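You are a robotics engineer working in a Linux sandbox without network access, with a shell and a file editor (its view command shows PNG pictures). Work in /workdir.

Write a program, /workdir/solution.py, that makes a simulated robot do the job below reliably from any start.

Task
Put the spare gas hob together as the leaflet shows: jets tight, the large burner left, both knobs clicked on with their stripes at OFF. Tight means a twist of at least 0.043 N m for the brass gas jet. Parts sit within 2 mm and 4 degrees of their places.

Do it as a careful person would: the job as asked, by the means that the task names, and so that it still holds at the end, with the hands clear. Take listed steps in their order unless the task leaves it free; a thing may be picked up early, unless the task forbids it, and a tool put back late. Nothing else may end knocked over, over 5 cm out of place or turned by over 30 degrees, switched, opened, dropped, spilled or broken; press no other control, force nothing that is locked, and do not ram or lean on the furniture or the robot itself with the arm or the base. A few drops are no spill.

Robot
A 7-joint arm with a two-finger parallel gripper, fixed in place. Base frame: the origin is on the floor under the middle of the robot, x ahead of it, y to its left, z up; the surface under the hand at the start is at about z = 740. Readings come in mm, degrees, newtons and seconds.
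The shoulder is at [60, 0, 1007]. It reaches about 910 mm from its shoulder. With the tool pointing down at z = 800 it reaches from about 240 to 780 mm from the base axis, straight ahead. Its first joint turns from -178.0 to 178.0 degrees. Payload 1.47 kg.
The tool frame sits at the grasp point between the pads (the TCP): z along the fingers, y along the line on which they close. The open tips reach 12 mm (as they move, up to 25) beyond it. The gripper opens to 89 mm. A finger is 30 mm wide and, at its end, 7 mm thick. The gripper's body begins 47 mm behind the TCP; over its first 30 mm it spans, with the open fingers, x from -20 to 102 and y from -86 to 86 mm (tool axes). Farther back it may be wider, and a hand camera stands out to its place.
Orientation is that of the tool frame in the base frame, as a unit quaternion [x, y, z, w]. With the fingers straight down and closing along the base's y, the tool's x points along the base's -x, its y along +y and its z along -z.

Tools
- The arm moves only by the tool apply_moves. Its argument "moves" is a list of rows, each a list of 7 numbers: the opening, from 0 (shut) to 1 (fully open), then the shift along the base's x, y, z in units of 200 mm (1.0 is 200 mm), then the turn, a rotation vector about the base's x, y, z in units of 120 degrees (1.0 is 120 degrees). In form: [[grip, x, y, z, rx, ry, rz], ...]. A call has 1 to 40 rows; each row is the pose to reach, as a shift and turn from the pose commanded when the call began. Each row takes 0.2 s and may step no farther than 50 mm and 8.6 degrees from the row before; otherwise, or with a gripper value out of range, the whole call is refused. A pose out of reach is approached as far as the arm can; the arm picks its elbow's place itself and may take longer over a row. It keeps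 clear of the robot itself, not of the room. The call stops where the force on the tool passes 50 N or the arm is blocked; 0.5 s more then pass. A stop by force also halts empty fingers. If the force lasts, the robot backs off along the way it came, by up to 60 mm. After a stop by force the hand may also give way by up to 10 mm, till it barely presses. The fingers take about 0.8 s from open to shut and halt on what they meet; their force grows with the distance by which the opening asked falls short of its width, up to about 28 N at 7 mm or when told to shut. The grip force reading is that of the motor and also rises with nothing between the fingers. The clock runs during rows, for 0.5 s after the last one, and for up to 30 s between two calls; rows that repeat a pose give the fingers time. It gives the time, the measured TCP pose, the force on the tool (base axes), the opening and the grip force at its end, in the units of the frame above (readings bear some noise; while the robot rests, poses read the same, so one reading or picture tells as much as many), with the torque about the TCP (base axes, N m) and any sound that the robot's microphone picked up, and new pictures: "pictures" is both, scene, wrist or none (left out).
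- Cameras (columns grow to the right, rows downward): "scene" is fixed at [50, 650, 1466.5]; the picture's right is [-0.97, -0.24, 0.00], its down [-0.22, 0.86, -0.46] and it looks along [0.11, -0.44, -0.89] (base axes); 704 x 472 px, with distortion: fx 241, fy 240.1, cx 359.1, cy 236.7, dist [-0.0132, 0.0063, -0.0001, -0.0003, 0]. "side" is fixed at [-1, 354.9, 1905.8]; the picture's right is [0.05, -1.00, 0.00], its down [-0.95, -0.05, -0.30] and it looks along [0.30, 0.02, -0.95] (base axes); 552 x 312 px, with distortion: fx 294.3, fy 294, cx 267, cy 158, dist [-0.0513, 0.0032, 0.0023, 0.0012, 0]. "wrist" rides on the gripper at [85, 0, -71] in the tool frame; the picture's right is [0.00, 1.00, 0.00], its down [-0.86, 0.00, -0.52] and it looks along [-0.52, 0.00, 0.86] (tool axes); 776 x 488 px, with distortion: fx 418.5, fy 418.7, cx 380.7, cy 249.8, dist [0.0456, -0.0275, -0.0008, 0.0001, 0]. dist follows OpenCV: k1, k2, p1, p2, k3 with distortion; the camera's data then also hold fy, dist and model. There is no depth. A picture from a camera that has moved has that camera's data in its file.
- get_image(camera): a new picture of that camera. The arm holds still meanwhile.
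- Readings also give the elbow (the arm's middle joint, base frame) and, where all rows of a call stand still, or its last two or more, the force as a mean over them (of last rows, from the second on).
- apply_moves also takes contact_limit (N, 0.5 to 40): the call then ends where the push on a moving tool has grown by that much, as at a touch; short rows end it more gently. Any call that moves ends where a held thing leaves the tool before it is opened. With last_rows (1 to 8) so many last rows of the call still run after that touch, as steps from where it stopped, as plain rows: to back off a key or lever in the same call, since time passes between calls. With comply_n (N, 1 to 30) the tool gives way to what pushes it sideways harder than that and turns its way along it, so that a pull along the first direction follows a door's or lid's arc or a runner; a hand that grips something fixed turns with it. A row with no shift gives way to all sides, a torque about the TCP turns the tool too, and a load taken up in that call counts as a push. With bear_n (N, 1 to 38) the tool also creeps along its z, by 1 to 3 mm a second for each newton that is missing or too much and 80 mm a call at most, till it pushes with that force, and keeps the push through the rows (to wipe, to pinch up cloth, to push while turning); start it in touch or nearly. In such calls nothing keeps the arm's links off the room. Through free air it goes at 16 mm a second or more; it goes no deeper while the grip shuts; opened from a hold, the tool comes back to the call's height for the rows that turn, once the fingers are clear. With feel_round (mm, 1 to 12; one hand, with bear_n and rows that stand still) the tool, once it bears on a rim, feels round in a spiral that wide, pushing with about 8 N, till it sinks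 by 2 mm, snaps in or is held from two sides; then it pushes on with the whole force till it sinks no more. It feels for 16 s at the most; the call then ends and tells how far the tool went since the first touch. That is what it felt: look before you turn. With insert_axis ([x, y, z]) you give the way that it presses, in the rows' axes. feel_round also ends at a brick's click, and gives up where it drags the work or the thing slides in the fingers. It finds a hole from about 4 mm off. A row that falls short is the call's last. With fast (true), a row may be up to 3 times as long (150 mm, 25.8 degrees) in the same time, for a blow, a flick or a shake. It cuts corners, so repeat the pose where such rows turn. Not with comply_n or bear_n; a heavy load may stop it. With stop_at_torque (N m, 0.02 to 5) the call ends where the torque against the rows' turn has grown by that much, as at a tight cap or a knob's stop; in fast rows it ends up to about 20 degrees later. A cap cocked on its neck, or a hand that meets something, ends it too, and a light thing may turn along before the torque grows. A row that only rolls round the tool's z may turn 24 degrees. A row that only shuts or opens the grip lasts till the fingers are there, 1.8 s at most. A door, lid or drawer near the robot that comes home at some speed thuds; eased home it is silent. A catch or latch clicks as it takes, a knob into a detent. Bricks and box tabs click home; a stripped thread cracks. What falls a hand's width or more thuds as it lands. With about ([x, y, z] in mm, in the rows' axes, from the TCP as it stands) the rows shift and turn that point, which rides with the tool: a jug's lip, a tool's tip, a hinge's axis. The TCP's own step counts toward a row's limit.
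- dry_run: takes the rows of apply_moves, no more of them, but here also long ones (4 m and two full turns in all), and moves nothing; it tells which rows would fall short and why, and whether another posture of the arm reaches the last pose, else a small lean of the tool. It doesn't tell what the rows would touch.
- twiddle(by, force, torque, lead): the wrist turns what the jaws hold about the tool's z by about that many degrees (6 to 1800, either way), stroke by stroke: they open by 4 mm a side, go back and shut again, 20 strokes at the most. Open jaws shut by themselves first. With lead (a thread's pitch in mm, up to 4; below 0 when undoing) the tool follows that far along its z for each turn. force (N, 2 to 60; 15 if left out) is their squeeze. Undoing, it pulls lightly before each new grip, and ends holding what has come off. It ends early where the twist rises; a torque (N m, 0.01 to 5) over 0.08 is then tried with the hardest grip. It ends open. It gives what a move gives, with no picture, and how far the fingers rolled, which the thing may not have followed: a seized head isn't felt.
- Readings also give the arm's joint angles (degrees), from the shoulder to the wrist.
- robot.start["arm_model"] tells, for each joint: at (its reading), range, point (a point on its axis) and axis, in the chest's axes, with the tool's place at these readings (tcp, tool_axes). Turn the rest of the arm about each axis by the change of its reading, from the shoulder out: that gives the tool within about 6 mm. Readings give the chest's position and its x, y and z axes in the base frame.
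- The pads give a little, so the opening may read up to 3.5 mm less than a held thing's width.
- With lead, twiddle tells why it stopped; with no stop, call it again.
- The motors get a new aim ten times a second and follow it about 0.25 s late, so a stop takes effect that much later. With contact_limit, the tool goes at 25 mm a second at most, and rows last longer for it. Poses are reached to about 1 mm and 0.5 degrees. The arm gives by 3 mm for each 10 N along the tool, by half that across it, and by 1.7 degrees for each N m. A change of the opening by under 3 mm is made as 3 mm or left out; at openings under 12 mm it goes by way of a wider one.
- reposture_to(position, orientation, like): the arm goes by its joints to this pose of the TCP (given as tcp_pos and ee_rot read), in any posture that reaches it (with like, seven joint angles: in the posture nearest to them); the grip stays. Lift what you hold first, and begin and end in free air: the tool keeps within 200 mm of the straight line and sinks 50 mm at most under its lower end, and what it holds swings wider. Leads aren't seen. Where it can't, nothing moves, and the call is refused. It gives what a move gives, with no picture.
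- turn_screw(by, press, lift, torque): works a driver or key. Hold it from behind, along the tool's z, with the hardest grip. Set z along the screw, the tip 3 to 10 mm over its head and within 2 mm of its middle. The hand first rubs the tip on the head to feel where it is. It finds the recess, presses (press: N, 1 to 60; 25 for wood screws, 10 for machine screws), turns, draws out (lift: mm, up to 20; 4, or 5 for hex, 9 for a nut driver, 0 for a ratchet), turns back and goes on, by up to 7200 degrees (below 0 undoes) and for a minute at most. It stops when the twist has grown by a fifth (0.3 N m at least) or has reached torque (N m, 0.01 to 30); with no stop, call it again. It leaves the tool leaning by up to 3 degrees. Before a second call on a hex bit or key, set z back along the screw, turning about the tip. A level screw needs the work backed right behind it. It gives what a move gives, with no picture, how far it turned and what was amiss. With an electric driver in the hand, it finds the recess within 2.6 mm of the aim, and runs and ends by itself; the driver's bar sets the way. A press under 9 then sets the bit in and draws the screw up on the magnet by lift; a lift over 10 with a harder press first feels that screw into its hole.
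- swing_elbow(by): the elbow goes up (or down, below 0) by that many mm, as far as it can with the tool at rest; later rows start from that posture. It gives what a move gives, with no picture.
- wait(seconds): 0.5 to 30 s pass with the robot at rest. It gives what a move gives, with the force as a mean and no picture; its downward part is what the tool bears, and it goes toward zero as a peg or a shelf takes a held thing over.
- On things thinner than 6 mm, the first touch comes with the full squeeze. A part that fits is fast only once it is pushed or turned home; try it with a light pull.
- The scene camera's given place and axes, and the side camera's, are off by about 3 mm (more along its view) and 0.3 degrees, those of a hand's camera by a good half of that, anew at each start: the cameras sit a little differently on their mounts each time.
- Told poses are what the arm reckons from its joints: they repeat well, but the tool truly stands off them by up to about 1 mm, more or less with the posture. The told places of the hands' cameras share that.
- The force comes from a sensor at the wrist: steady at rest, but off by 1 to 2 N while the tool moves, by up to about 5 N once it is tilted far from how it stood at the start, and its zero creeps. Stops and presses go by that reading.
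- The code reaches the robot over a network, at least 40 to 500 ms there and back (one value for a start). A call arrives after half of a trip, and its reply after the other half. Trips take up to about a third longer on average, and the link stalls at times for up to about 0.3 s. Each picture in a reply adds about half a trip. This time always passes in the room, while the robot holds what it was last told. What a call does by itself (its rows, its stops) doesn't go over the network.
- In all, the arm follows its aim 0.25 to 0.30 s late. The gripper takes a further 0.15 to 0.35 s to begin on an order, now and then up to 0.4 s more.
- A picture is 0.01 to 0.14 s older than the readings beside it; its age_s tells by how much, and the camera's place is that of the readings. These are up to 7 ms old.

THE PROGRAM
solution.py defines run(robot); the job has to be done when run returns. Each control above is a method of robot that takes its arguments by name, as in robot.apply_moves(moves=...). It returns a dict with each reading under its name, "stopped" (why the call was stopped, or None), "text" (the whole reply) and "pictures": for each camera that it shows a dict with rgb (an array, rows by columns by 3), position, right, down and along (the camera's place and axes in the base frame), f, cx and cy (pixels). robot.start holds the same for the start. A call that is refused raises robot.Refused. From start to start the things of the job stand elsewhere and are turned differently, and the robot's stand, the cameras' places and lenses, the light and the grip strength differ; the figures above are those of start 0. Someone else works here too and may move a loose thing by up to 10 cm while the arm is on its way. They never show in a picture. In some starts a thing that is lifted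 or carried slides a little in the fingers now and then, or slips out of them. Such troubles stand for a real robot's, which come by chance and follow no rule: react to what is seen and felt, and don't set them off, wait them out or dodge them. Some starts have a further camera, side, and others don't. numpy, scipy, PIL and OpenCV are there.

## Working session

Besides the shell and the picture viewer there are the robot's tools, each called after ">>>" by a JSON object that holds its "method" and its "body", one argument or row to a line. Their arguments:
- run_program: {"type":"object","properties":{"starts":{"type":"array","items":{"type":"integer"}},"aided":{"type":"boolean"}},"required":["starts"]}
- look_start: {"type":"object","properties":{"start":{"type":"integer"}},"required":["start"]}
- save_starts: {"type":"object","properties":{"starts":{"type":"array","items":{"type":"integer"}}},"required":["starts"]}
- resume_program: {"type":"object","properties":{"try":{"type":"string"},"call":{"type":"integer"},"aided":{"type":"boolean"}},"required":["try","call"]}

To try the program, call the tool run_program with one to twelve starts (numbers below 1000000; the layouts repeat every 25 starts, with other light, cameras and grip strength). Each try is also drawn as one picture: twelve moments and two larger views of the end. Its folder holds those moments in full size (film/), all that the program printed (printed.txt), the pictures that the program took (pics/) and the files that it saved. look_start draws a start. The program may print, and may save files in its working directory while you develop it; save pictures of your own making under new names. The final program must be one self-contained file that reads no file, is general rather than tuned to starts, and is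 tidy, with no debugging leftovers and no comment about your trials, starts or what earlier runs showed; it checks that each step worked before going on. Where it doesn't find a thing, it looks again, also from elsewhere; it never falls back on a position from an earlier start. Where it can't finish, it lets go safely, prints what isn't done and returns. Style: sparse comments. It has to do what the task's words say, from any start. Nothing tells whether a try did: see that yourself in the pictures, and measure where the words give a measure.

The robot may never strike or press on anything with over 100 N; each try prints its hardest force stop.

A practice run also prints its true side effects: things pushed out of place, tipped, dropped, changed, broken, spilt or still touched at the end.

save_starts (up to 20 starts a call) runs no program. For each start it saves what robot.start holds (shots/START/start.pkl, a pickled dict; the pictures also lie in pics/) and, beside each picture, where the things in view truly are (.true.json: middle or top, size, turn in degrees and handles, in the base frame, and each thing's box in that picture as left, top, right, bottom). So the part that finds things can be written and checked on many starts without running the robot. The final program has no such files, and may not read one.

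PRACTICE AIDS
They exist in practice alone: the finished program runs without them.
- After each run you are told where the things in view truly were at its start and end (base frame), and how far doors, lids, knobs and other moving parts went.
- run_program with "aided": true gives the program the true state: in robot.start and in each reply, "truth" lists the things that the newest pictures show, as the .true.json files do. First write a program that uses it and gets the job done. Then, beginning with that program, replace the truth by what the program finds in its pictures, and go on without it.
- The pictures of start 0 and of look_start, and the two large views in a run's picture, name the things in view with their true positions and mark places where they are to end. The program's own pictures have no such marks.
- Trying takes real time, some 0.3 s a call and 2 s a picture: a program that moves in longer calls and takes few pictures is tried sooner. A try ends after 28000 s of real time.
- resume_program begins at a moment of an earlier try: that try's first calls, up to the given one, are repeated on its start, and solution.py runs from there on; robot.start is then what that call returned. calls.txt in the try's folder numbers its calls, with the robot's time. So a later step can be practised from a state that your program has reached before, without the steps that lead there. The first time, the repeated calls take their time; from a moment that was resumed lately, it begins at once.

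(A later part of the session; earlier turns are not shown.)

```bash
cd /workdir && cat src/e_search.py src/dev.py jlib.py
```

```text
GRAIN = .7


def attitudes(part):
    """Turns about 13 degrees apart that a fallen part may have."""
    for tilt in np.arange(0, {TUBE.name: 91, RING.name: 53, SUPPORT.name: 40}.get(part.name, 181), 180 / 14):
        spins = (range(0, 90, 6) if part is SUPPORT
                 else range(0, 180, 30) if part is KNOB and abs(tilt - 90) > 60 else (0,))
        for way, spin in product(np.linspace(0, 360, 1 + int(27 * np.sin(np.radians(tilt))), endpoint=False), spins):
            yield Rz(way) @ turn([tilt, 0, 0]) @ Rz(spin)


def to_plan(points, eye, centre, half):
    flat = eye[:2] + (points[..., :2] - eye[:2]) * (eye[2] - centre[2]) / (eye[2] - points[..., 2:])
    return np.clip(np.rint((flat - centre[:2] + half) / GRAIN), 0, 2 * round(half / GRAIN)).astype(int)


def edge_maps(view, centre, half, material, known):
    """Plans of the edges that run beside the material in each of eight directions, but for those of known parts."""
    rgb, seen, _ = view.plan(centre, half, GRAIN)
    gy, gx = np.gradient(np.sqrt(blur(rgb, .5) + 10), axis=(0, 1))
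    slopes = np.array([norm(gy * np.cos(a) - gx * np.sin(a)) for a in np.arange(8) * np.pi / 8])
    wanted = cv2.dilate(materials(rgb)[material], np.ones((7, 7)))
    for part, pose in known:
        points = pose.p + part.solid.outline(pose, view.eye)[:, :3] @ pose.R.T
        for pixel in to_plan(points, view.eye, centre, half):
            cv2.circle(wanted, pixel.tolist(), 2, 0, -1)
    edges = np.float32(ramp(slopes - 1.5 * np.roll(slopes, 4, 0), .08, .4) * wanted)
    return np.float32([np.where(seen, blur(cv2.dilate(way, np.ones((5, 5))), 1.5), .25) for way in edges])


def rough_poses(views, part, centre, half, levels, known):
    """Tries the part in every attitude at every place within half of centre. Returns (score, pose), best first.

    levels: pairs of a height that it may rest on and a test of the places where it may do so.
    """
    span = half + 30 + 1.3 * norm(part.solid.edges[:, :2]).max()
    maps = [edge_maps(view, centre, span, part.material, known) for view in views]
    diagonal = (centre + np.arange(-half, half + 1, 3.)[:, None]) * FLAT
    places = np.dstack(np.meshgrid(diagonal[:, 0], diagonal[:, 1], 0))
    layers = [(z, mask) for z, test in levels for mask in [test(places)] if mask.any()]
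    found = []
    for R in attitudes(part):
        heights = vec(*[z for z, _ in layers]) - (part.solid.edges[:, :3] @ R[2]).min()
        score = np.float32([mask - 1. for _, mask in layers]) * 100
        for view, edges in zip(views, maps):
            outline = part.solid.outline(Pose(centre, R), view.eye, 150)
            outline = outline[np.linspace(0, len(outline) - 1, 36).astype(int)]
            offsets, tangents, sight = outline[:, :3] @ R.T, outline[:, 3:6] @ R.T, view.eye - centre
            ways = np.rint(bearing((tangents - tangents[:, 2:] * sight / sight[2]).T) / 22.5).astype(int) % 8
            for layer, z in zip(score, heights):
                for way, pixels in zip(ways, to_plan(diagonal + UP * z + offsets[:, None], view.eye, centre, span)):
                    layer += edges[way].take(pixels[:, 1], 0).take(pixels[:, 0], 1)
        for _ in range(2):
            k, i, j = np.unravel_index(score.argmax(), score.shape)
            found.append((score[k, i, j], Pose(at_height(places[i, j], heights[k]), R)))
            score[:, max(i - 6, 0):i + 7, max(j - 6, 0):j + 7] = 0
    return sorted(found, key=lambda f: -f[0])


def middle_of(part, pose):
    return pose.p + pose.R[:, 2] * part.height / 2


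def points_of(part, pose):
    return pose.p + part.solid.edges[:, :3] @ pose.R.T


def turned_over(pose, height):
    """The pose of a part that is turned over about a level at this height above its foot."""
    return Pose(pose.p + pose.R[:, 2] * 2 * height, pose.R @ turn([180, 0, 0]))


def filled(view, part, pose):
    """How much of the part's silhouette is of its colour."""
    middle = middle_of(part, pose)
    rgb, seen = view.sample(view.project(middle + .75 * (points_of(part, pose) - middle))[None])
    return np.maximum(materials(rgb)[part.material], ~seen).mean()


def fallen_poses(views, part, centre, half, levels, known):
    """Poses in any attitude that fit pictures from several sides, as (share of edges that fit, pose), best first."""
    found, tried = [], []
    for _, pose in rough_poses(views, part, centre, half, levels, known):
        if len(tried) < 20 and all(norm(middle_of(part, pose) - middle_of(part, other)) > 9
                                   or pose.R[:, 2] @ other.R[:, 2] < .93 for other in tried):
            tried.append(pose)
            give = block_diag(np.eye(3) * 4, pose.R.T * 8)[:6 if part.solid.blocks else 5]
            spans = np.arange(7. if part in (RING, SUPPORT) else 4., 0, -1)
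            pose, share = fit_outline(views, part.solid, pose, give, spans)
            if part in (TUBE, *CROWNS, *CAPS) and abs(pose.R[2, 2]) > (.85 if part is TUBE else .5):
                band = 10.25 if part in CAPS else 13
                pose = pose if pose.R[2, 2] > 0 else turned_over(pose, band)
                if np.mean([wrong_side_up(view, part, pose) for view in views]) > .5:
                    pose = turned_over(pose, band)
                pose, share = fit_outline(views, part.solid, pose, give)
            if part in (KNOB, *CAPS):
                share *= ramp(np.mean([filled(view, part, pose) for view in views]), 0, .8)
            found.append((share, pose))
    return sorted(found, key=lambda f: -f[0])


# ---- development hooks, not part of the final program
import pickle, sys, traceback, functools, time as _time
_LOG = open('log.txt', 'w'); _S = dict(n=0, pic=0, job=None, T=[], t=0)
def log(*a): print(*a, file=_LOG, flush=True)
def _r(x, k=1): return np.round(np.asarray(x, float), k).tolist()
def _where():
    names = [f.name for f in traceback.extract_stack() if f.name not in ('w', 'call', '_snap2', 'snap', '_run_code', '_run_module_as_main', '<module>', 'send', '_where', '<genexpr>', '<listcomp>', 'run', 'fit')]
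    return '.'.join(names[-3:])
_KNOWN = ('time', 'tcp_pos', 'ee_rot', 'force:', 'moment', 'width', 'grasp_force', 'joint angles', 'elbow', 'chest', 'joints allow', 'mean force')
class Proxy:
    def __init__(s, r): s._r = r; s.start = r.start; s.Refused = r.Refused
    def __getattr__(s, name):
        def call(**kw):
            _S['n'] += 1
            try: r = getattr(s._r, name)(**kw)
            except Exception as e: log(_S['n'], name, 'REFUSED', e); raise
            if name == 'get_image':
                _S['T'] = r.get('truth', []); _S['pic'] += 1; j = _S['job']; im = dict(r['pictures'][kw['camera']])
                im['rgb'] = cv2.imencode('.png', np.ascontiguousarray(im['rgb']))[1]
                pickle.dump(dict(im=im, hand=tuple(j.arm.measured), w=j.arm.width, fix=j.fix, gains=j.gains, hob=j.hob and tuple(j.hob), T=_S['T'], where=_where(),
                                 held=j.held and (j.held.part.name, j.held.p, j.held.R, j.held.width), fitted=[(p.name, q) for p, q in j.fitted]), open(f"v{_S['n']:04d}.pkl", 'wb'))
                log(_S['n'], 'PIC', _where())
            else:
                ex = [t for t in r['text'].split('\n') if not t.startswith(_KNOWN)]
                ex = ' '.join(ex).replace("the force on the tool changed by as much as was asked; the commanded pose now lies on the row's line, as far along as the tool got", 'TOUCH').replace('; the commanded pose is now the measured one', '')
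                _S['t'] = r['time']
                log(_S['n'], _where() if name == 'apply_moves' else name, 't', r['time'], r['tcp_pos'], 'F', r['force'], 'Mz', r['moment'][2], 'w', r['width'], 'q', np.round(r['joint angles']).astype(int).tolist(), ex)
            return r
        return call
def _true(part, p, T=None):
    T = [t for t in T or _S['T'] if part.name.split()[-1] == t['name'].split()[-1]]
    return min(T, key=lambda t: norm(vec(*t['centre']) - p)) if T else None
def _vs(part, pose):
    c = pose.p + pose.R[:, 2] * part.height / 2; t = _true(part, c)
    return '' if t is None else f"err {_r(c - t['centre'])} true tilt {t['tilt']} yaw {t['yaw']} mine {bearing(pose.R[:, 0]):.1f}"
def _hook(name, f):
    old = getattr(Job, name)
    @functools.wraps(old)
    def w(self, *a, **k):
        try: out = old(self, *a, **k)
        except (Trouble, GaveUp) as e:
            if not getattr(e, 'told', 0): e.told = 1; log('!!', name, e)
            raise
        try: t = f(self, out, *a, **k)
        except Exception as e: t = 'hook failed ' + repr(e)
        if t is not None: log('##', name, t)
        return out
    setattr(Job, name, w)
def _hob(j):
    T = [t for t in _S['T'] if t['name'] == 'spare gas hob']
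    s = f'{_r(j.hob.p)} {j.back - 90:.2f}'
    if T: R = Rz(T[0]['yaw']); s += f" err {_r((j.hob.p - at_height(T[0]['centre'], 790) - R @ [-11.2, 30.9, 0])[:2])} {wrap(j.back - 90 - T[0]['yaw']):.2f}"
    return s
_hook('locate_hob', lambda j, o: f'{o} {_hob(j)}')
_hook('calibrate', lambda j, o: f'{_r(j.fix, 2)} {_hob(j)}')
_hook('track_hob', lambda j, o, v: f'{o} {len(read_words(v, j.hob))} {_hob(j)}')
_hook('clear_hand', lambda *a: None); _hook('inspect', lambda *a: None); _hook('is_fast', lambda j, o: o)
_hook('hob_unmoved', lambda j, o, v: None if o else f'{o} {len(read_words(v, j.hob))}')
def _found(j, o, part, p, *a, **k):
    return f'{part.name} at {_r(j.in_hob_frame(p), 0)} -> ' + ('None' if not o else f'{_r(j.in_hob_frame(middle_of(part, o[0])))} tilt {tilt_of(o[0]):.0f} {_vs(part, o[0])}')
_hook('examine', _found); _hook('examine_fallen', _found)
_hook('look_round', lambda j, o, part, p, half: f'half {half} ' + ' | '.join(f'{_r(j.in_hob_frame(middle_of(part, q)), 0)} tilt {tilt_of(q):.0f}' for q in o[0][:3]) + f' cpu {_time.process_time():.0f}')
_hook('choose_grasp', lambda j, o, part, *a: f'ready {o.ready} w {o.width:.0f} twist {wrap(heading_of(o.hand.R) - azimuth(o.hand.p)):.0f} pitch {pitch_of(o.hand.R):.0f} roll {np.degrees(np.arcsin(o.hand.R[2, 1])):.0f} slack {slack(*o.hand):.0f} intr {j.intrusion(o.hand, o.width + 12):.0f}')
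_hook('resting_hand', lambda j, o, place, *a: f'at {_r(j.in_hob_frame(place), 0)} head {wrap(heading_of(o.R) - j.back):.0f} pitch {pitch_of(o.R):.0f} tilt {tilt_of(j.held_at(o)):.0f}')
def _inhand(j, o, v):
    x, share = o; p, R = v.hand; h = j.held; t = _true(h.part, p, getattr(v, 'T', None))
    s = f'{h.part.name} shift {x - h.p[0]:.1f} share {share:.2f}'
    if t: s += f" TRUE shift {_r(R.T @ (t['centre'] - p) - h.p - h.R[:, 2] * h.part.height / 2)} tilt {t['tilt']}"
    return s
_hook('in_hand', _inhand)
_hook('lower_home', lambda j, o, *a: f'short {o:.1f}')
def _sits(j, o, v, part, side):
    pl = j.place_of(part, side); t = _true(part, pl.p + UP * part.height / 2)
    q, share = fit_outline([v], part.outline, pl, on_level(part))
    return f"{part.name} {side} {o} share {share:.2f} off {norm(q.p - pl.p):.1f} " + ('' if not t else f"{_vs(part, pl)}")
_hook('sits_right', _sits)
_hook('advance', lambda j, o, part, side: f"DONE {part.name} {side} setbacks {j.setbacks} t {_S['t']} cpu {_time.process_time():.0f}" if o else None)
_init = Job.__init__
def _new(self, robot): _S['job'] = self; _init(self, robot)
Job.__init__ = _new
_run = run
def run(robot):
    _run(Proxy(robot)); print('calls', _S['n'], 'pictures', _S['pic'], 'time', _S['t'])
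_snap = Job.snap
def _snap2(self):
    v = _snap(self); v.T = _S['T']; return v
Job.snap = _snap2
import glob,json,pickle,time,sys
exec(''.join(open(f'/workdir/src/{n}.py').read() for n in ('a_geom','b_arm','c_vision','d_hob','e_parts','e_search','f_job')))
exec(open('/workdir/lib.py').read().split('\n',2)[2])
class Stub:
    start=dict(width=89,tcp_pos=[450,0,1093],ee_rot=[0,1,0,0],pictures={})
def job_at(v):
    j=Job(Stub()); j.hob=v.hob; j.fix=v.d['fix']; j.fitted=[(PARTS[n],s) for n,s in v.d['fitted']]; return j
```

```bash
cd /workdir && cat src/e_parts.py
```

```text
# An outline is a table of edge points: place, direction (with the outside on its right), how far the wall drops
# from that edge where it looks the same as the top, and +1 or -1 where outside is the brighter or darker side.
def circle(radius, z, drop=0., sign=0.):
    angles = np.linspace(0, 360, int(16 + 1.5 * radius), endpoint=False)
    return np.array([[*along(a) * radius + UP * z, *along(a + 90), drop, sign] for a in angles])


def line(start, end, drop=0., sign=0.):
    length = norm(end - start)
    return np.array([[*p, *(end - start) / length, drop, sign] for p in np.linspace(start, end, 2 + int(length / 3))])


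def edge(start, end, z, drop=0., sign=0.):
    return line(vec(*start, z), vec(*end, z), drop, sign)


def four_ways(*outlines):
    rows = np.vstack(outlines)
    return np.vstack([np.c_[rows[:, :3] @ Rz(a).T, rows[:, 3:6] @ Rz(a).T, rows[:, 6:]] for a in (0, 90, 180, 270)])


class Solid:
    """A union of washers (r0, r1, z0, z1) and blocks (x0, x1, y0, y1, z0, z1)."""

    def __init__(self, *pieces):
        self.washers = [piece for piece in pieces if len(piece) == 4]
        self.blocks = [piece for piece in pieces if len(piece) == 6]
        rims = {(r, z) for piece in self.washers for r in piece[:2] for z in piece[2:] if r}
        corners = [(vec(*a), vec(*b)) for block in self.blocks
                   for a, b in combinations(product(*np.reshape(block, (3, 2))), 2)]
        self.edges = np.vstack([circle(*rim) for rim in sorted(rims)]
                               + [line(a, b) for a, b in corners if sum(a != b) == 1])

    def depth(self, q):
        """How deep points lie in it; below 0 outside."""
        x, y, z = np.moveaxis(q, -1, 0).copy()
        r = np.hypot(x, y)
        walls = [[r - r0 if r0 else r1 - r, r1 - r, z - z0, z1 - z] for r0, r1, z0, z1 in self.washers]
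        walls += [[x - x0, x1 - x, y - y0, y1 - y, z - z0, z1 - z] for x0, x1, y0, y1, z0, z1 in self.blocks]
        return np.max([np.min(gaps, 0) for gaps in walls], 0)

    def outline(self, pose, eye, most=700):
        """The edges and the contours of the round walls that are seen from eye."""
        eye = (eye - pose.p) @ pose.R
        sides = [along(bearing(eye) + swing) for swing in (-90, 90) if norm(eye[:2]) > .3 * abs(eye[2])]
        rows = np.vstack([self.edges] + [line(side * r + UP * z0, side * r + UP * z1)
                                         for _, r, z0, z1 in self.washers for side in sides])
        rows = rows[::1 + len(rows) // most]
        sight = (eye - rows[:, :3]) / norm(eye - rows[:, :3])[:, None]
        rays = rows[:, None, :3] + sight[:, None] * np.arange(1, 50, 1.5)[:, None]
        return rows[self.depth(rays).max(1) < .2]


# seat: height of the fitted part's foot over the hob; width: what the fingers hold;
# circles and bands (material, radii): how it looks in the plane at height `face`.
Part = namedtuple('Part', 'name height seat width face circles bands outline solid material')


def crown(name, radius):
    return Part(name, 18, 18, 2 * radius, 18, (radius, 13.3),
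                (('crown', 15, radius - 2), ('-crown', radius + 3, radius + 7)),
                np.vstack([circle(radius, 18), circle(13.3, 18)]),
                Solid((13.3, 18, 0, 8), (8, radius, 8, 12), (13.3, radius, 12, 18)), 'pale')


def cap(name, radius):
    return Part(name, 15, 30, 2 * radius, 13, (radius,), (('grey', 0, radius - 3),), circle(radius, 13.5, 7, 1),
                Solid((0, 12.5, 0, 6), (0, radius, 6, 14.5)), 'dull')


def beam(a, b, near, far, half, z0, z1):
    """A block that lies from near to far along the axis (a, b)."""
    return (*sorted((a * near - b * half, a * far + b * half)),
            *sorted((b * near - a * half, b * far + a * half)), z0, z1)


JET = Part('jet', 18, 0, 14, 7, (), (('brass', 0, 6), ('-brass', 13, 17), ('-brass', 17, 21)),
           np.vstack([circle(5.2, 18), circle(7, 15.5)]), Solid((0, 7, 0, 18)), 'brass')
TUBE = Part('mixing tube', 26, 0, 26, 26, (13, 7.75), (('steel', 9, 12), ('-gold', 15, 19)),
            np.vstack([circle(13, 26), circle(7.75, 26, 0, 1)]), Solid((7.75, 13, 0, 26)), 'steel')
RING = Part('drip ring', 15, 0, 3, 2, (13.75,), (('steel', 17, 38),),
            np.vstack([circle(56, 15, 0, -1), circle(13.75, 2)]), Solid((13.75, 53, 0, 2), (53, 56, 0, 15)), 'steel')
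CROWNS = LARGE_CROWN, SMALL_CROWN = crown('large crown', 29), crown('small crown', 21)
CAPS = LARGE_CAP, SMALL_CAP = cap('large cap', 30), cap('small cap', 22)
SUPPORT = Part('pan support', 56, 0, 8, 7, (), (), four_ways(
    edge((75, -70), (75, -22), 10, 10, 1), edge((75, 22), (75, 70), 10, 10, 1),
    edge((67, 55), (67, 22), 10, 10, 1), edge((67, -22), (67, -55), 10, 10, 1),
    edge((36, -4), (52, -4), 55.5, 9, 1), edge((52, 4), (36, 4), 55.5, 9, 1), edge((34.5, 2), (34.5, -2), 55.5, 9, 1)),
    Solid(*[beam(*axis, *size) for axis in ((1, 0), (-1, 0), (0, 1), (0, -1))
            for size in ((67, 75, 75, 0, 10), (67, 75, 4, 10, 56), (34.5, 75, 4, 46, 56))]), 'black')
KNOB = Part('knob', 27, 2, 12, 27, (), (), np.vstack([
    circle(17.7, 11, 7, 1), edge((3.5, -1.5), (14.5, -1.5), 27, 0, -1), edge((14.5, 1.5), (3.5, 1.5), 27, 0, -1),
    edge((4.5, -1.5), (13.5, -1.5), 27, 0, -1), edge((13.5, 1.5), (4.5, 1.5), 27, 0, -1),
    edge((2.5, .6), (2.5, -.6), 27, 0, -1), edge((15.5, -.6), (15.5, .6), 27, 0, -1)]),
    Solid((3.3, 17.7, 0, 11), (-17, 17, -6, 6, 11, 27)), 'black')
KNOB_FROM_AFAR = KNOB._replace(face=14, bands=(('dull', 0, 15), ('-dull', 24, 29)))


def blob(part):
    """The part as a mere patch of its colour on the table."""
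    radius = part.width / 2
    return part._replace(face=13, circles=(), bands=((part.material, 0, radius - 3), ('red', radius + 12, radius + 17)))


def round_score(part, rgb, seen, m):
    score = np.min([circle_support(rgb, seen, r) for r in part.circles], 0) if part.circles else 1.
    for material, r0, r1 in part.bands:
        score = score * band_mean(1 - m[material[1:]] if material[0] == '-' else m[material], seen, r0, r1)
    return score


def masked_mean(image, seen, mask, least=.6):
    return convolve(image * seen, mask) / np.maximum(convolve(seen, mask), least * mask.sum())


def knob_score(rgb, seen, m, yaw):
    light = rgb.mean(-1)
    stripe = convolve(light * m['grey'] * seen, box(17, 1., yaw, 4, 14, -1.01, 1.01) / 22)
    bar = [box(17, 1., yaw, *b) for b in ((2, 14, 3, 5), (2, 14, -5, -3), (-14, 0, -4, 4))]
    beside = np.max([convolve(light + 200 * (m['red'] + 1 - seen), b / b.sum()) for b in bar], 0)
    return ramp((stripe - beside) / (stripe + beside + 20), 0, .7)


def support_score(rgb, seen, m, yaw):
    def square(half):
        return box(62, 2., yaw, -half, half, -half, half)
    bars = masked_mean(m['black'], seen, square(74) & ~square(68))
    gaps = [1 - masked_mean(m['black'], seen, mask) for mask in (square(86) & ~square(80), square(61) & ~square(50))]
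    return bars * gaps[0] * gaps[1]


def spot(view, part, centre, half):
    """Likely poses, as (score, pose), of a part that stands at centre's height within half of it."""
    res = 2. if part is SUPPORT else 1.
    rgb, seen, points = view.plan(centre + UP * part.face, half, res)
    m = materials(rgb)
    if part is KNOB or part is SUPPORT:
        yaws, rate = (np.arange(0, 360, 12), knob_score) if part is KNOB else (np.arange(0, 90, 4), support_score)
        scores = np.array([rate(rgb, seen, m, yaw) for yaw in yaws])
        score, yaw = scores.max(0), yaws[scores.argmax(0)]
    else:
        score = round_score(part, rgb, seen, m)
        yaw = np.zeros(score.shape)
    if centre[2] < HOB_TOP - 20:
        score = score * ramp(band_mean(m['red'], seen, 0, 70), .03, .15)
    score = blur(score, .5)
    return [(score[i], Pose(points[i] - UP * part.face, Rz(yaw[i]))) for i in peaks(score, 25, .25)[:6]]


def edges_near(view, outline, pose, span):
    """Looks across each point of the outline for the nearest edge.

    Returns the points that have one, its pixels, the direction across it in mm per pixel, and how many were in sight.
    """
    faces_us = ((view.eye - pose.p) @ pose.R - outline[:, :3]) * np.cross(outline[:, 3:6], UP)
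    local = outline[:, :3] - np.outer(outline[:, 6] * (faces_us.sum(1) > 0), UP)
    points = pose.p + local @ pose.R.T
    pixels = view.project(points)
    tangent = view.project(points + outline[:, 3:6] @ pose.R.T * .5) - pixels
    across = np.c_[-tangent[:, 1], tangent[:, 0]] / (norm(tangent)[:, None] + 1e-9)
    scale = view.data['f'] / norm(points - view.eye)[:, None]
    offsets = np.arange(-span - .4, span + .41, .1)
    rgb, seen = view.sample(pixels[:, None] + (across * scale)[:, None] * offsets[:, None])
    level = np.sqrt(rgb + 10)
    change, offsets = level[:, 8:] - level[:, :-8], offsets[4:-4]
    strength = norm(change) * (change.sum(-1) * outline[:, 7:] >= 0)
    best = (strength * np.exp(-.5 * (offsets / span) ** 2)).argmax(1)
    seen = seen.all(1)
    sharp = seen & (strength[np.arange(len(best)), best] > .55) & (abs(offsets[best]) < span - .05)
    return local[sharp], (pixels + across * scale * offsets[best, None])[sharp], (across / scale)[sharp], seen.sum()


def fit_outline(views, outline, pose, give, spans=(3., 1.5, 1.)):
    """Moves pose till the outline (or that of a solid) lies on the pictures' edges.

    give: rows of (shift, turn) by which it may well be off. Returns the pose and the share of points that fit.
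    """
    def moved(x):
        step = x @ give
        return Pose(pose.p + step[:3], turn(step[3:]) @ pose.R)

    def misses(x):
        p, R = moved(x)
        return np.concatenate([((view.project(p + local @ R.T) - goal) * across).sum(1)
                               for view, (local, goal, across, _) in zip(views, found)])

    x = np.zeros(len(give))
    for span in spans:
        outlines = [outline.outline(moved(x), view.eye) if isinstance(outline, Solid) else outline for view in views]
        found = [edges_near(view, rows, moved(x), span) for view, rows in zip(views, outlines)]
        if sum(len(edges[0]) for edges in found) < 10:
            return pose, 0.
        x = least_squares(lambda x: np.r_[misses(x), .3 * x], x, loss='cauchy', f_scale=span / 4).x
    return moved(x), (abs(misses(x)) < .6).sum() / max(sum(edges[3] for edges in found), .55 * sum(map(len, outlines)))


def on_level(part):
    """How a part that stands on a level surface may be off."""
    return np.diag([5., 5, 0, 0, 0, 8])[[0, 1, 5] if part is KNOB or part is SUPPORT else [0, 1]]


def wrong_side_up(view, part, pose):
    """Whether a part thought to be at pose shows its underside: a tube's chamfer, a crown's grey, a cap's boss."""
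    def rings(radii, z):
        a, r = np.meshgrid(np.radians(np.arange(0, 360, 5)), radii)
        return view.sample(view.project(pose.p + np.dstack([r * np.cos(a), r * np.sin(a), 0 * r + z]) @ pose.R.T))[0]

    if part is TUBE:
        inner, face = np.log(rings((8.8, 10.7), 26).mean(-1) + 1)
        return np.median(abs(inner - face)) > .14
    if part in CROWNS:
        return np.percentile(materials(rings(np.arange(15, part.width / 2 - 2), 18))['brass'], 80) < .1
    if part not in CAPS:
        return False
    radii = np.arange(6, 19, .25)
    light = np.sqrt(rings(radii, 20).mean(-1) + 10)
    light = cv2.GaussianBlur(np.tile(light, 3), (0, 0), 3, sigmaY=1)[:, 72:144]
    bend, off = abs(light[6:] + light[:-6] - 2 * light[3:-3]), abs(radii[3:-3] - 12.5)
    return np.median(bend[off < 2.5].max(0)) > 2 * np.median(bend[off > 3]) + .1


def brass_middle(view, p):
    for _ in range(3):
        rgb, seen, points = view.plan(p, 15, .25)
        yellow = np.log((rgb[..., 1] + 6) / (rgb[..., 2] + 6))
        off = norm(points - p)
        level = max(.7 * np.percentile(yellow[off < 13], 92), .3)
        weight = ramp(yellow, level - .08, level + .08) * (off < 14) * seen
        if weight.sum() < 800 or not seen[off < 13].all():
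            return None
        p = (points * weight[..., None]).sum((0, 1)) / weight.sum()
    return p


def standing_jet(view, foot):
    """Pose of a jet that shows its pierced nozzle or its bore to the camera, else None."""
    pose, share = fit_outline([view], JET.outline, Pose(foot, np.eye(3)), on_level(JET), (1.5, 1., .7))
    rgb, _, points = view.plan(pose.p + UP * 18, 5, .2)
    light, r = rgb.mean(-1), norm(points - pose.p - UP * 18)
    light = light / np.median(light[(r > 3.6) & (r < 4.8)])
    if np.percentile(light[r < 2.3], 80) < .5:
        return Pose(pose.p + UP * 18, turn([180, 0, 0]))
    if share > .55 and light[r < 1].min() < .64 < light[(r > 2) & (r < 4.4)].min():
        return pose
    return None


def lying_jet(view, middle):
    """Pose of a jet on its side, from its streaks, its groove and the ribs at its bore end, else None."""
    def light(points):
        return np.log(view.sample(view.project(points))[0].mean(-1) + 30)

    points = view.plan(middle + UP * 5, 7, .2)[2]
    gy, gx = np.gradient(blur(light(points), 1)[..., None], axis=(0, 1))
    yaws = np.radians(np.arange(0, 180, 2))
    streaks = abs(gy * np.cos(yaws) - gx * np.sin(yaws)) - abs(gx * np.cos(yaws) + gy * np.sin(yaws))
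    R = Rz(2. * streaks[norm(points - middle - UP * 5) < 6.5].mean(0).argmax())
    x, a = np.meshgrid(np.arange(-50, 51) * .2, np.radians(np.arange(-60, 60.1, 1.5)))
    skin = light(middle + np.dstack([x, 7 * np.sin(a), 7 * np.cos(a)]) @ R.T)
    dip = np.median(cv2.morphologyEx(skin, cv2.MORPH_CLOSE, np.ones((1, 15))) - skin, 0)
    groove = 32 + dip[32:69].argmax()
    ribs = abs(skin - median_filter(skin, (7, 1))).mean(0) + 1e-5
    lead = np.log(ribs[groove + 8:groove + 28].sum() / ribs[groove - 27:groove - 7].sum())
    if abs(lead) < .25 or dip[groove] < .12:
        return None
    bore_way = R[:, 0] * np.sign(lead)
    return Pose(middle + R[:, 0] * x[0, groove] + bore_way * 8.3, Rz(bearing(bore_way)) @ turn([0, -90, 0]))


def measure(view, part, pose):
    """The exact pose of a part that was spotted in a close picture, or None if it is no such part."""
    if part is JET:
        middle = brass_middle(view, pose.p + UP * 7)
        if middle is None:
            return None
        sight = (view.eye - middle) / (view.eye[2] - middle[2])
        return standing_jet(view, at_height(middle + sight * 6, pose.p[2])) or lying_jet(view, middle)
    pose, share = fit_outline([view], part.outline, pose, on_level(part))
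    return pose if share > (.38 if part is SUPPORT else .7) and not wrong_side_up(view, part, pose) else None
```

```bash
cd /workdir && cat src/a_geom.py src/b_arm.py src/c_vision.py
```

```text
"""Puts the spare gas hob together as its leaflet shows. Units: mm, degrees, newtons."""
from collections import Counter, namedtuple
from itertools import combinations, product

import cv2
import numpy as np
from scipy.linalg import block_diag
from scipy.ndimage import median_filter
from scipy.optimize import least_squares
from scipy.spatial.transform import Rotation

TABLE, HOB_TOP = 740., 790.
SHOULDER = np.array([60., 0, 1007])
UP = np.array([0, 0, 1.])
FLAT = np.array([1., 1, 0])
CAMERA = np.array([85., 0, -71])
GAZE = np.array([-.518, 0, .8555])

# Hob frame: origin on its top midway between the studs, x to the right, y to the back.
BURNER_X, SPINDLE_Y = 88., -118.
HOB_BODY = (-178, 178, -151, 89)
WORDS = (((-88.7, -88.5, .7), 20), ((87.2, -88.5, .7), 20), ((-39.8, -117.9, .7), 36), ((134.5, -118.1, .7), 34.5))

Pose = namedtuple('Pose', 'p R')
Held = namedtuple('Held', 'part p R width')


class Trouble(Exception):
    """A step did not work and may be tried again."""


class OutOfReach(Trouble):
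    """The hand cannot be brought to a place."""


class GaveUp(Exception):
    """The job cannot go on."""


def vec(*v):
    return np.array(v, float)


def turn(v):
    return Rotation.from_rotvec(v, degrees=True).as_matrix()


def rotvec(R):
    return Rotation.from_matrix(R).as_rotvec(degrees=True)


def Rz(a):
    return turn([0, 0, a])


def wrap(a):
    return (a + 180) % 360 - 180


def norm(v):
    return np.linalg.norm(v, axis=-1)


def ramp(x, lo, hi):
    return np.clip((x - lo) / (hi - lo), 0, 1)


def along(a):
    return Rz(a)[:, 0]


def bearing(v):
    return np.degrees(np.arctan2(v[1], v[0]))


def azimuth(p):
    return bearing(p - SHOULDER)


def at_height(p, z):
    return vec(p[0], p[1], z)


def tool(heading, pitch=0.):
    """Hand with its camera side toward heading, the fingers swung that way by pitch."""
    return Rz(heading) @ turn([0, -pitch, 0]) @ np.diag([1., -1, -1])


def heading_of(R):
    return bearing(-R[:, 1]) - 90


def pitch_of(R):
    return np.degrees(np.arctan2(R[2, 0], -R[2, 2]))


def tip(width):
    """How far the finger tips reach beyond the TCP."""
    return np.interp(width, [0, 13, 25, 36, 53, 71, 89], [24.1, 24.9, 24.9, 24.3, 22.2, 18.4, 12])


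def slack(p, R):
    """How much farther the arm could stretch at this pose."""
    d = p - R[:, 2] * 246.8 - SHOULDER
    a = d @ R[:, 2]
    return 648 - np.hypot(a, norm(d - a * R[:, 2]) - 76)


def in_span(p, R, most=445):
    """p, or the nearest place toward or away from the robot where the arm is neither stretched nor folded up."""
    way = along(azimuth(p)) * (1 if slack(p, R) >= most else -1)
    return next((p + way * d for d in range(0, 200, 2) if 3 < slack(p + way * d, R) < most), p)


def wrist_allows(p, heading, pitch):
    """A hand that lies low has to point across the arm, or the wrist would stretch straight."""
    return (pitch - 20 if pitch > 40 else -145) < wrap(heading - azimuth(p)) < 145


def within_reach(pose, spare=6):
    twist = wrap(heading_of(pose.R) - azimuth(pose.p))
    return spare < slack(*pose) < 440 and abs(twist) < 160


class Arm:
    """Keeps the pose last commanded, since the rows of each call count from it."""

    def __init__(self, robot):
        self.robot = robot
        self.opening, self.wary = robot.start['width'], False
        self.adopt(robot.start)

    @property
    def measured(self):
        return Pose(np.array(self.reply['tcp_pos']), Rotation.from_quat(self.reply['ee_rot']).as_matrix())

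    @property
    def width(self):
        return self.reply['width']

    def adopt(self, reply):
        self.reply = reply
        self.p, self.R = self.measured
        self.readings = 1

    def send(self, poses, **options):
        """Runs the rows; True if they ended at the touch or twist that was asked for."""
        rows = [[min(self.opening / 89, 1.), *map(float, (p - self.p) / 200), *map(float, rotvec(R @ self.R.T) / 120)]
                for p, R in poses]
        start, reply = self.p, self.robot.apply_moves(moves=rows, **options)
        self.reply, (self.p, self.R) = reply, poses[-1]
        way, why = self.p - start, reply['stopped'] or ''
        touched = 'as much as was asked' in why
        if touched and 'contact_limit' in options:
            self.p = start + way * ((self.measured.p - start) @ way) / (way @ way)
        elif why or 'bear_n' in options or 'out of reach' in reply['text']:
            self.adopt(reply)
        elif norm(way) > 1:
            self.readings += 1
            share, now = max(.2, 1 / self.readings), self.measured
            self.p, self.R = self.p + share * (now.p - self.p), turn(share * rotvec(now.R @ self.R.T)) @ self.R
        if why and not touched and not ('feel_round' in options and self.width > 1):
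            raise Trouble(why)
        return touched

    def go(self, p, R=None, step=45., **options):
        """Straight to p; the hand turns the way that keeps the wrist within its range."""
        R = self.R if R is None else R
        start, first, last = self.p, heading_of(self.R), heading_of(R)
        swing = wrap(azimuth(p) - azimuth(start)) + wrap(last - azimuth(p)) - wrap(first - azimuth(start))
        lean = Rz(-first) @ self.R
        tilt = rotvec(Rz(-last) @ R @ lean.T)
        count = int(max(1, np.ceil(norm(p - start) / step), np.ceil(norm(swing * UP + tilt) / 8)))
        poses = [Pose(start + t * (p - start), Rz(first + t * swing) @ turn(t * tilt) @ lean)
                 for t in np.arange(1, count + 1) / count]
        if norm(swing * UP + tilt) > 15:
            places = [start] + [in_span(*pose, most=410) for pose in poses[:-1]] + [p]
            poses = [Pose(q, pose.R) for pose, a, b in zip(poses, places, places[1:])
                     for q in np.linspace(a, b, int(norm(b - a) / 47) + 2)[1:]]
        size = 18 if abs(swing) > 100 else 40
        for i in range(0, len(poses), size):
            if i and (norm(poses[i].p - self.p) > 49 or norm(rotvec(poses[i].R @ self.R.T)) > 8.55):
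                raise OutOfReach('the arm cannot follow the way')
            if self.send(poses[i:i + size], **options):
                return True
        return False

    def lower(self, z, limit=2.5, step=1.5):
        return self.go(at_height(self.p, z), step=step, contact_limit=limit)

    def descend(self, p, R=None):
        """Down through what should be free air; by feel while things may lie in the way."""
        if not self.wary or self.p[2] - p[2] < 2:
            self.go(p, R)
        elif self.go(p, R, step=5, contact_limit=8):
            raise Trouble('the hand met something on its way down')

    def rise(self, z):
        for height in (min(z, self.p[2] + 40), z):
            if height > self.p[2] + 1:
                self.go(in_span(at_height(self.p, height), self.R))

    def grip(self, opening):
        self.opening = opening
        self.send([Pose(self.p, self.R)])

    def travel(self, pose, height, empty=False):
        """Up to height, across and down. With an empty hand, a bad posture of the arm is put right on the way."""
        self.rise(height)
        over, high = [in_span(at_height(pose.p, max(z, pose.p[2])), pose.R) for z in (height, height + 60)]
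        try:
            self.go(over, pose.R)
        except OutOfReach:
            if not empty:
                raise
        joints = self.reply['joint angles']
        if empty and (abs(joints[2]) > 50 or joints[5] < -15 or norm(self.p - over) > 15):
            self.rise(height + 60)
            twist = wrap(heading_of(pose.R) - azimuth(high))
            self.reposture(high, pose.R, [azimuth(high), joints[1], 0, joints[3], 0, abs(joints[5]), -twist])
        elif abs(joints[2]) > 25:
            self.adopt(self.robot.swing_elbow(by=250))
        if norm(self.p - pose.p) > 1.2:
            self.descend(*pose)

    def reposture(self, p, R, like):
        try:
            self.adopt(self.robot.reposture_to(position=p.tolist(),
                                               orientation=Rotation.from_matrix(R).as_quat().tolist(),
                                               like=[float(angle) for angle in like]))
        except self.robot.Refused:
            self.go(p, R)

    def unfold(self, direction):
        """Elbow up and camera outward, well above everything."""
        self.reposture(SHOULDER + along(direction) * 400, tool(direction), [direction, 0, 0, 115, 0, 65, 0])


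class View:
    """A picture with its camera. hand, width: the tool's pose and opening; fix, gains: the camera's corrections."""

    def __init__(self, picture, hand=None, width=89., fix=np.zeros(6), gains=1.):
        self.data, self.hand = picture, hand
        self.rgb = blur(np.asarray(picture['rgb']) * gains, .6)
        self.free = np.ones(self.rgb.shape[:2], np.float32)
        self.mount(fix)
        for side in (-1, 1) if hand else ():
            corners = [(x, side * (width / 2 + y), tip(width) - back) for x in (-15.5, 15.5)
                       for y, back in ((-.5, -.5), (8, -.5), (-.5, 65), (20, 42), (36, 65))]
            pixels = self.project(np.array(corners) @ hand.R.T + hand.p)
            cv2.fillConvexPoly(self.free, cv2.convexHull(pixels.round().astype(np.int32)), 0)

    def mount(self, fix):
        R = self.hand.R if self.hand else np.eye(3)
        self.eye = np.array(self.data['position']) + R @ fix[:3]
        self.axes = np.array([self.data[k] for k in ('right', 'down', 'along')]) @ turn(R @ fix[3:]).T

    def project(self, points):
        c, q = self.data, (np.asarray(points) - self.eye) @ self.axes.T
        depth = np.maximum(q[..., 2], 1e-3)
        x, y = q[..., 0] / depth, q[..., 1] / depth
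        k1, k2, p1, p2, k3 = c.get('dist', np.zeros(5))
        r = x * x + y * y
        s = np.minimum(r, 1.3 * (c['cx'] ** 2 + c['cy'] ** 2) / c['f'] ** 2)
        g = 1 + k1 * s + k2 * s * s + k3 * s ** 3
        u = c['cx'] + c['f'] * (x * g + 2 * p1 * x * y + p2 * (s + 2 * x * x))
        v = c['cy'] + c.get('fy', c['f']) * (y * g + p1 * (s + 2 * y * y) + 2 * p2 * x * y)
        return np.clip(np.stack([u, v], -1), -3000, 3000)

    def sample(self, pixels):
        """Colours at a grid of pixels, and which of them are in plain sight."""
        u = pixels.astype(np.float32)
        return (cv2.remap(self.rgb, u, None, cv2.INTER_LINEAR, borderMode=cv2.BORDER_REPLICATE),
                cv2.remap(self.free, u, None, cv2.INTER_LINEAR) > .99)

    def plan(self, centre, half, res, R=np.eye(3)):
        """The plane through centre as seen from straight above: colours, sight and points."""
        nx, ny = np.round(np.broadcast_to(half, 2) / res).astype(int)
        x, y = np.meshgrid(np.arange(-nx, nx + 1) * res, np.arange(-ny, ny + 1) * res)
        points = centre + x[..., None] * R[:, 0] + y[..., None] * R[:, 1]
        return *self.sample(self.project(points)), points


def materials(rgb):
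    c = np.log(rgb + 6)
    warm, yellow, light = c[..., 0] - c[..., 1], c[..., 1] - c[..., 2], rgb.mean(-1)
    grey = ramp(warm, .34, .18) * ramp(yellow, .36, .22)
    return dict(red=ramp(warm - yellow, .12, .3) * ramp(warm, .12, .26), brass=ramp(yellow, .36, .56), grey=grey,
                gold=ramp(yellow, .5, .65), crown=np.maximum(ramp(yellow, .25, .45), ramp(light, 190, 230)),
                steel=grey * ramp(light, 35, 70), black=grey * ramp(light, 85, 50), dull=grey * ramp(light, 150, 110),
                pale=np.maximum(ramp(yellow, .25, .45), grey * ramp(light, 90, 130)))


def blur(image, sigma):
    return cv2.GaussianBlur(np.float32(image), (0, 0), sigma)


def convolve(image, kernel):
    return cv2.filter2D(np.float32(image), -1, np.float32(kernel), borderType=cv2.BORDER_CONSTANT)


def polar(radius):
    x, y = np.meshgrid(*[np.arange(-int(radius) - 2, int(radius) + 3.)] * 2)
    return np.hypot(x, y), np.arctan2(y, x)


def band_mean(image, seen, r0, r1):
    r = polar(r1)[0]
    band = (r >= r0) & (r <= r1)
    return convolve(image * seen, band) / np.maximum(convolve(seen, band), .6 * band.sum())


def circle_support(rgb, seen, radius):
    """For each point, how much of a circle round it runs along edges."""
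    c = blur(np.log(rgb + 15), .8)
    gy, gx = np.gradient(c, axis=(0, 1))
    xx, yy, xy = (gx * gx).sum(-1), (gy * gy).sum(-1), (gx * gy).sum(-1)
    weight = seen / (xx + yy + .06 ** 2)
    r, a = polar(radius + 1)
    ring = ramp(abs(r - radius), 1.3, .3)
    total = convolve((xx - yy) * weight, ring * np.cos(2 * a)) + convolve(2 * xy * weight, ring * np.sin(2 * a))
    return np.maximum(total, 0) / np.maximum(convolve(seen, ring), .75 * ring.sum())


def peaks(score, gap, floor):
    top = (score == cv2.dilate(score, np.ones((gap, gap)))) & (score > floor)
    return sorted(zip(*np.nonzero(top)), key=lambda i: -score[i])
```

```bash
cd /workdir && ls runs/047_start13010 | head -20; ls runs/047_start13010/film; grep -n "DONE\|!!" runs/047_start13010/log.txt | cut -c1-150; cat runs/047_start13010/printed.txt
```

```text
calls.txt
film
film.png
log.txt
pics
printed.txt
solution.py
v0003.pkl
v0005.pkl
v0007.pkl
v0009.pkl
v0011.pkl
v0014.pkl
v0017.pkl
v0019.pkl
v0021.pkl
v0023.pkl
v0025.pkl
v0028.pkl
v0031.pkl
00_0s.png
01_35s.png
02_72s.png
03_122s.png
04_247s.png
05_414s.png
06_570s.png
07_781s.png
08_1019s.png
09_1259s.png
10_1479s.png
11_1705s.png
110:## advance DONE jet -1 setbacks 0.5 t 229.8 cpu 8
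194:## advance DONE jet 1 setbacks 0.5 t 419.9 cpu 13
224:## advance DONE mixing tube -1 setbacks 0 t 458.8 cpu 18
255:## advance DONE mixing tube 1 setbacks 0 t 503.7 cpu 23
286:## advance DONE drip ring -1 setbacks 0 t 543.6 cpu 24
318:## advance DONE drip ring 1 setbacks 0 t 592.9 cpu 25
355:## advance DONE large crown -1 setbacks 0 t 633.2 cpu 27
386:## advance DONE small crown 1 setbacks 0 t 667.4 cpu 29
432:## advance DONE large cap -1 setbacks 0 t 732.3 cpu 31
470:!! advance the fingers did not get the small crown
496:!! advance the fingers did not get the small crown
523:!! advance the fingers did not get the small crown
584:!! advance the fingers did not get the small crown
611:!! advance the fingers did not get the small crown
638:!! advance the fingers did not get the small crown
665:!! advance the fingers did not get the small crown
955:!! advance the fingers met something beside the small crown
985:!! advance the fingers met something beside the small crown
the small crown does not sit right
the fingers did not get the small crown; trying again
the fingers did not get the small crown; trying again
the fingers did not get the small crown; trying again
the fingers did not get the small crown; trying again
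the fingers did not get the small crown; trying again
the fingers did not get the small crown; trying again
the fingers did not get the small crown; trying again
the fingers met something beside the small crown; trying again
the fingers met something beside the small crown; trying again
the small crown would not go on
Not done: the right small crown
Not done: the right small cap
Not done: the left pan support
Not done: the right pan support
Not done: the left knob
Not done: the right knob
calls 802 pictures 167 time 1705.1
```

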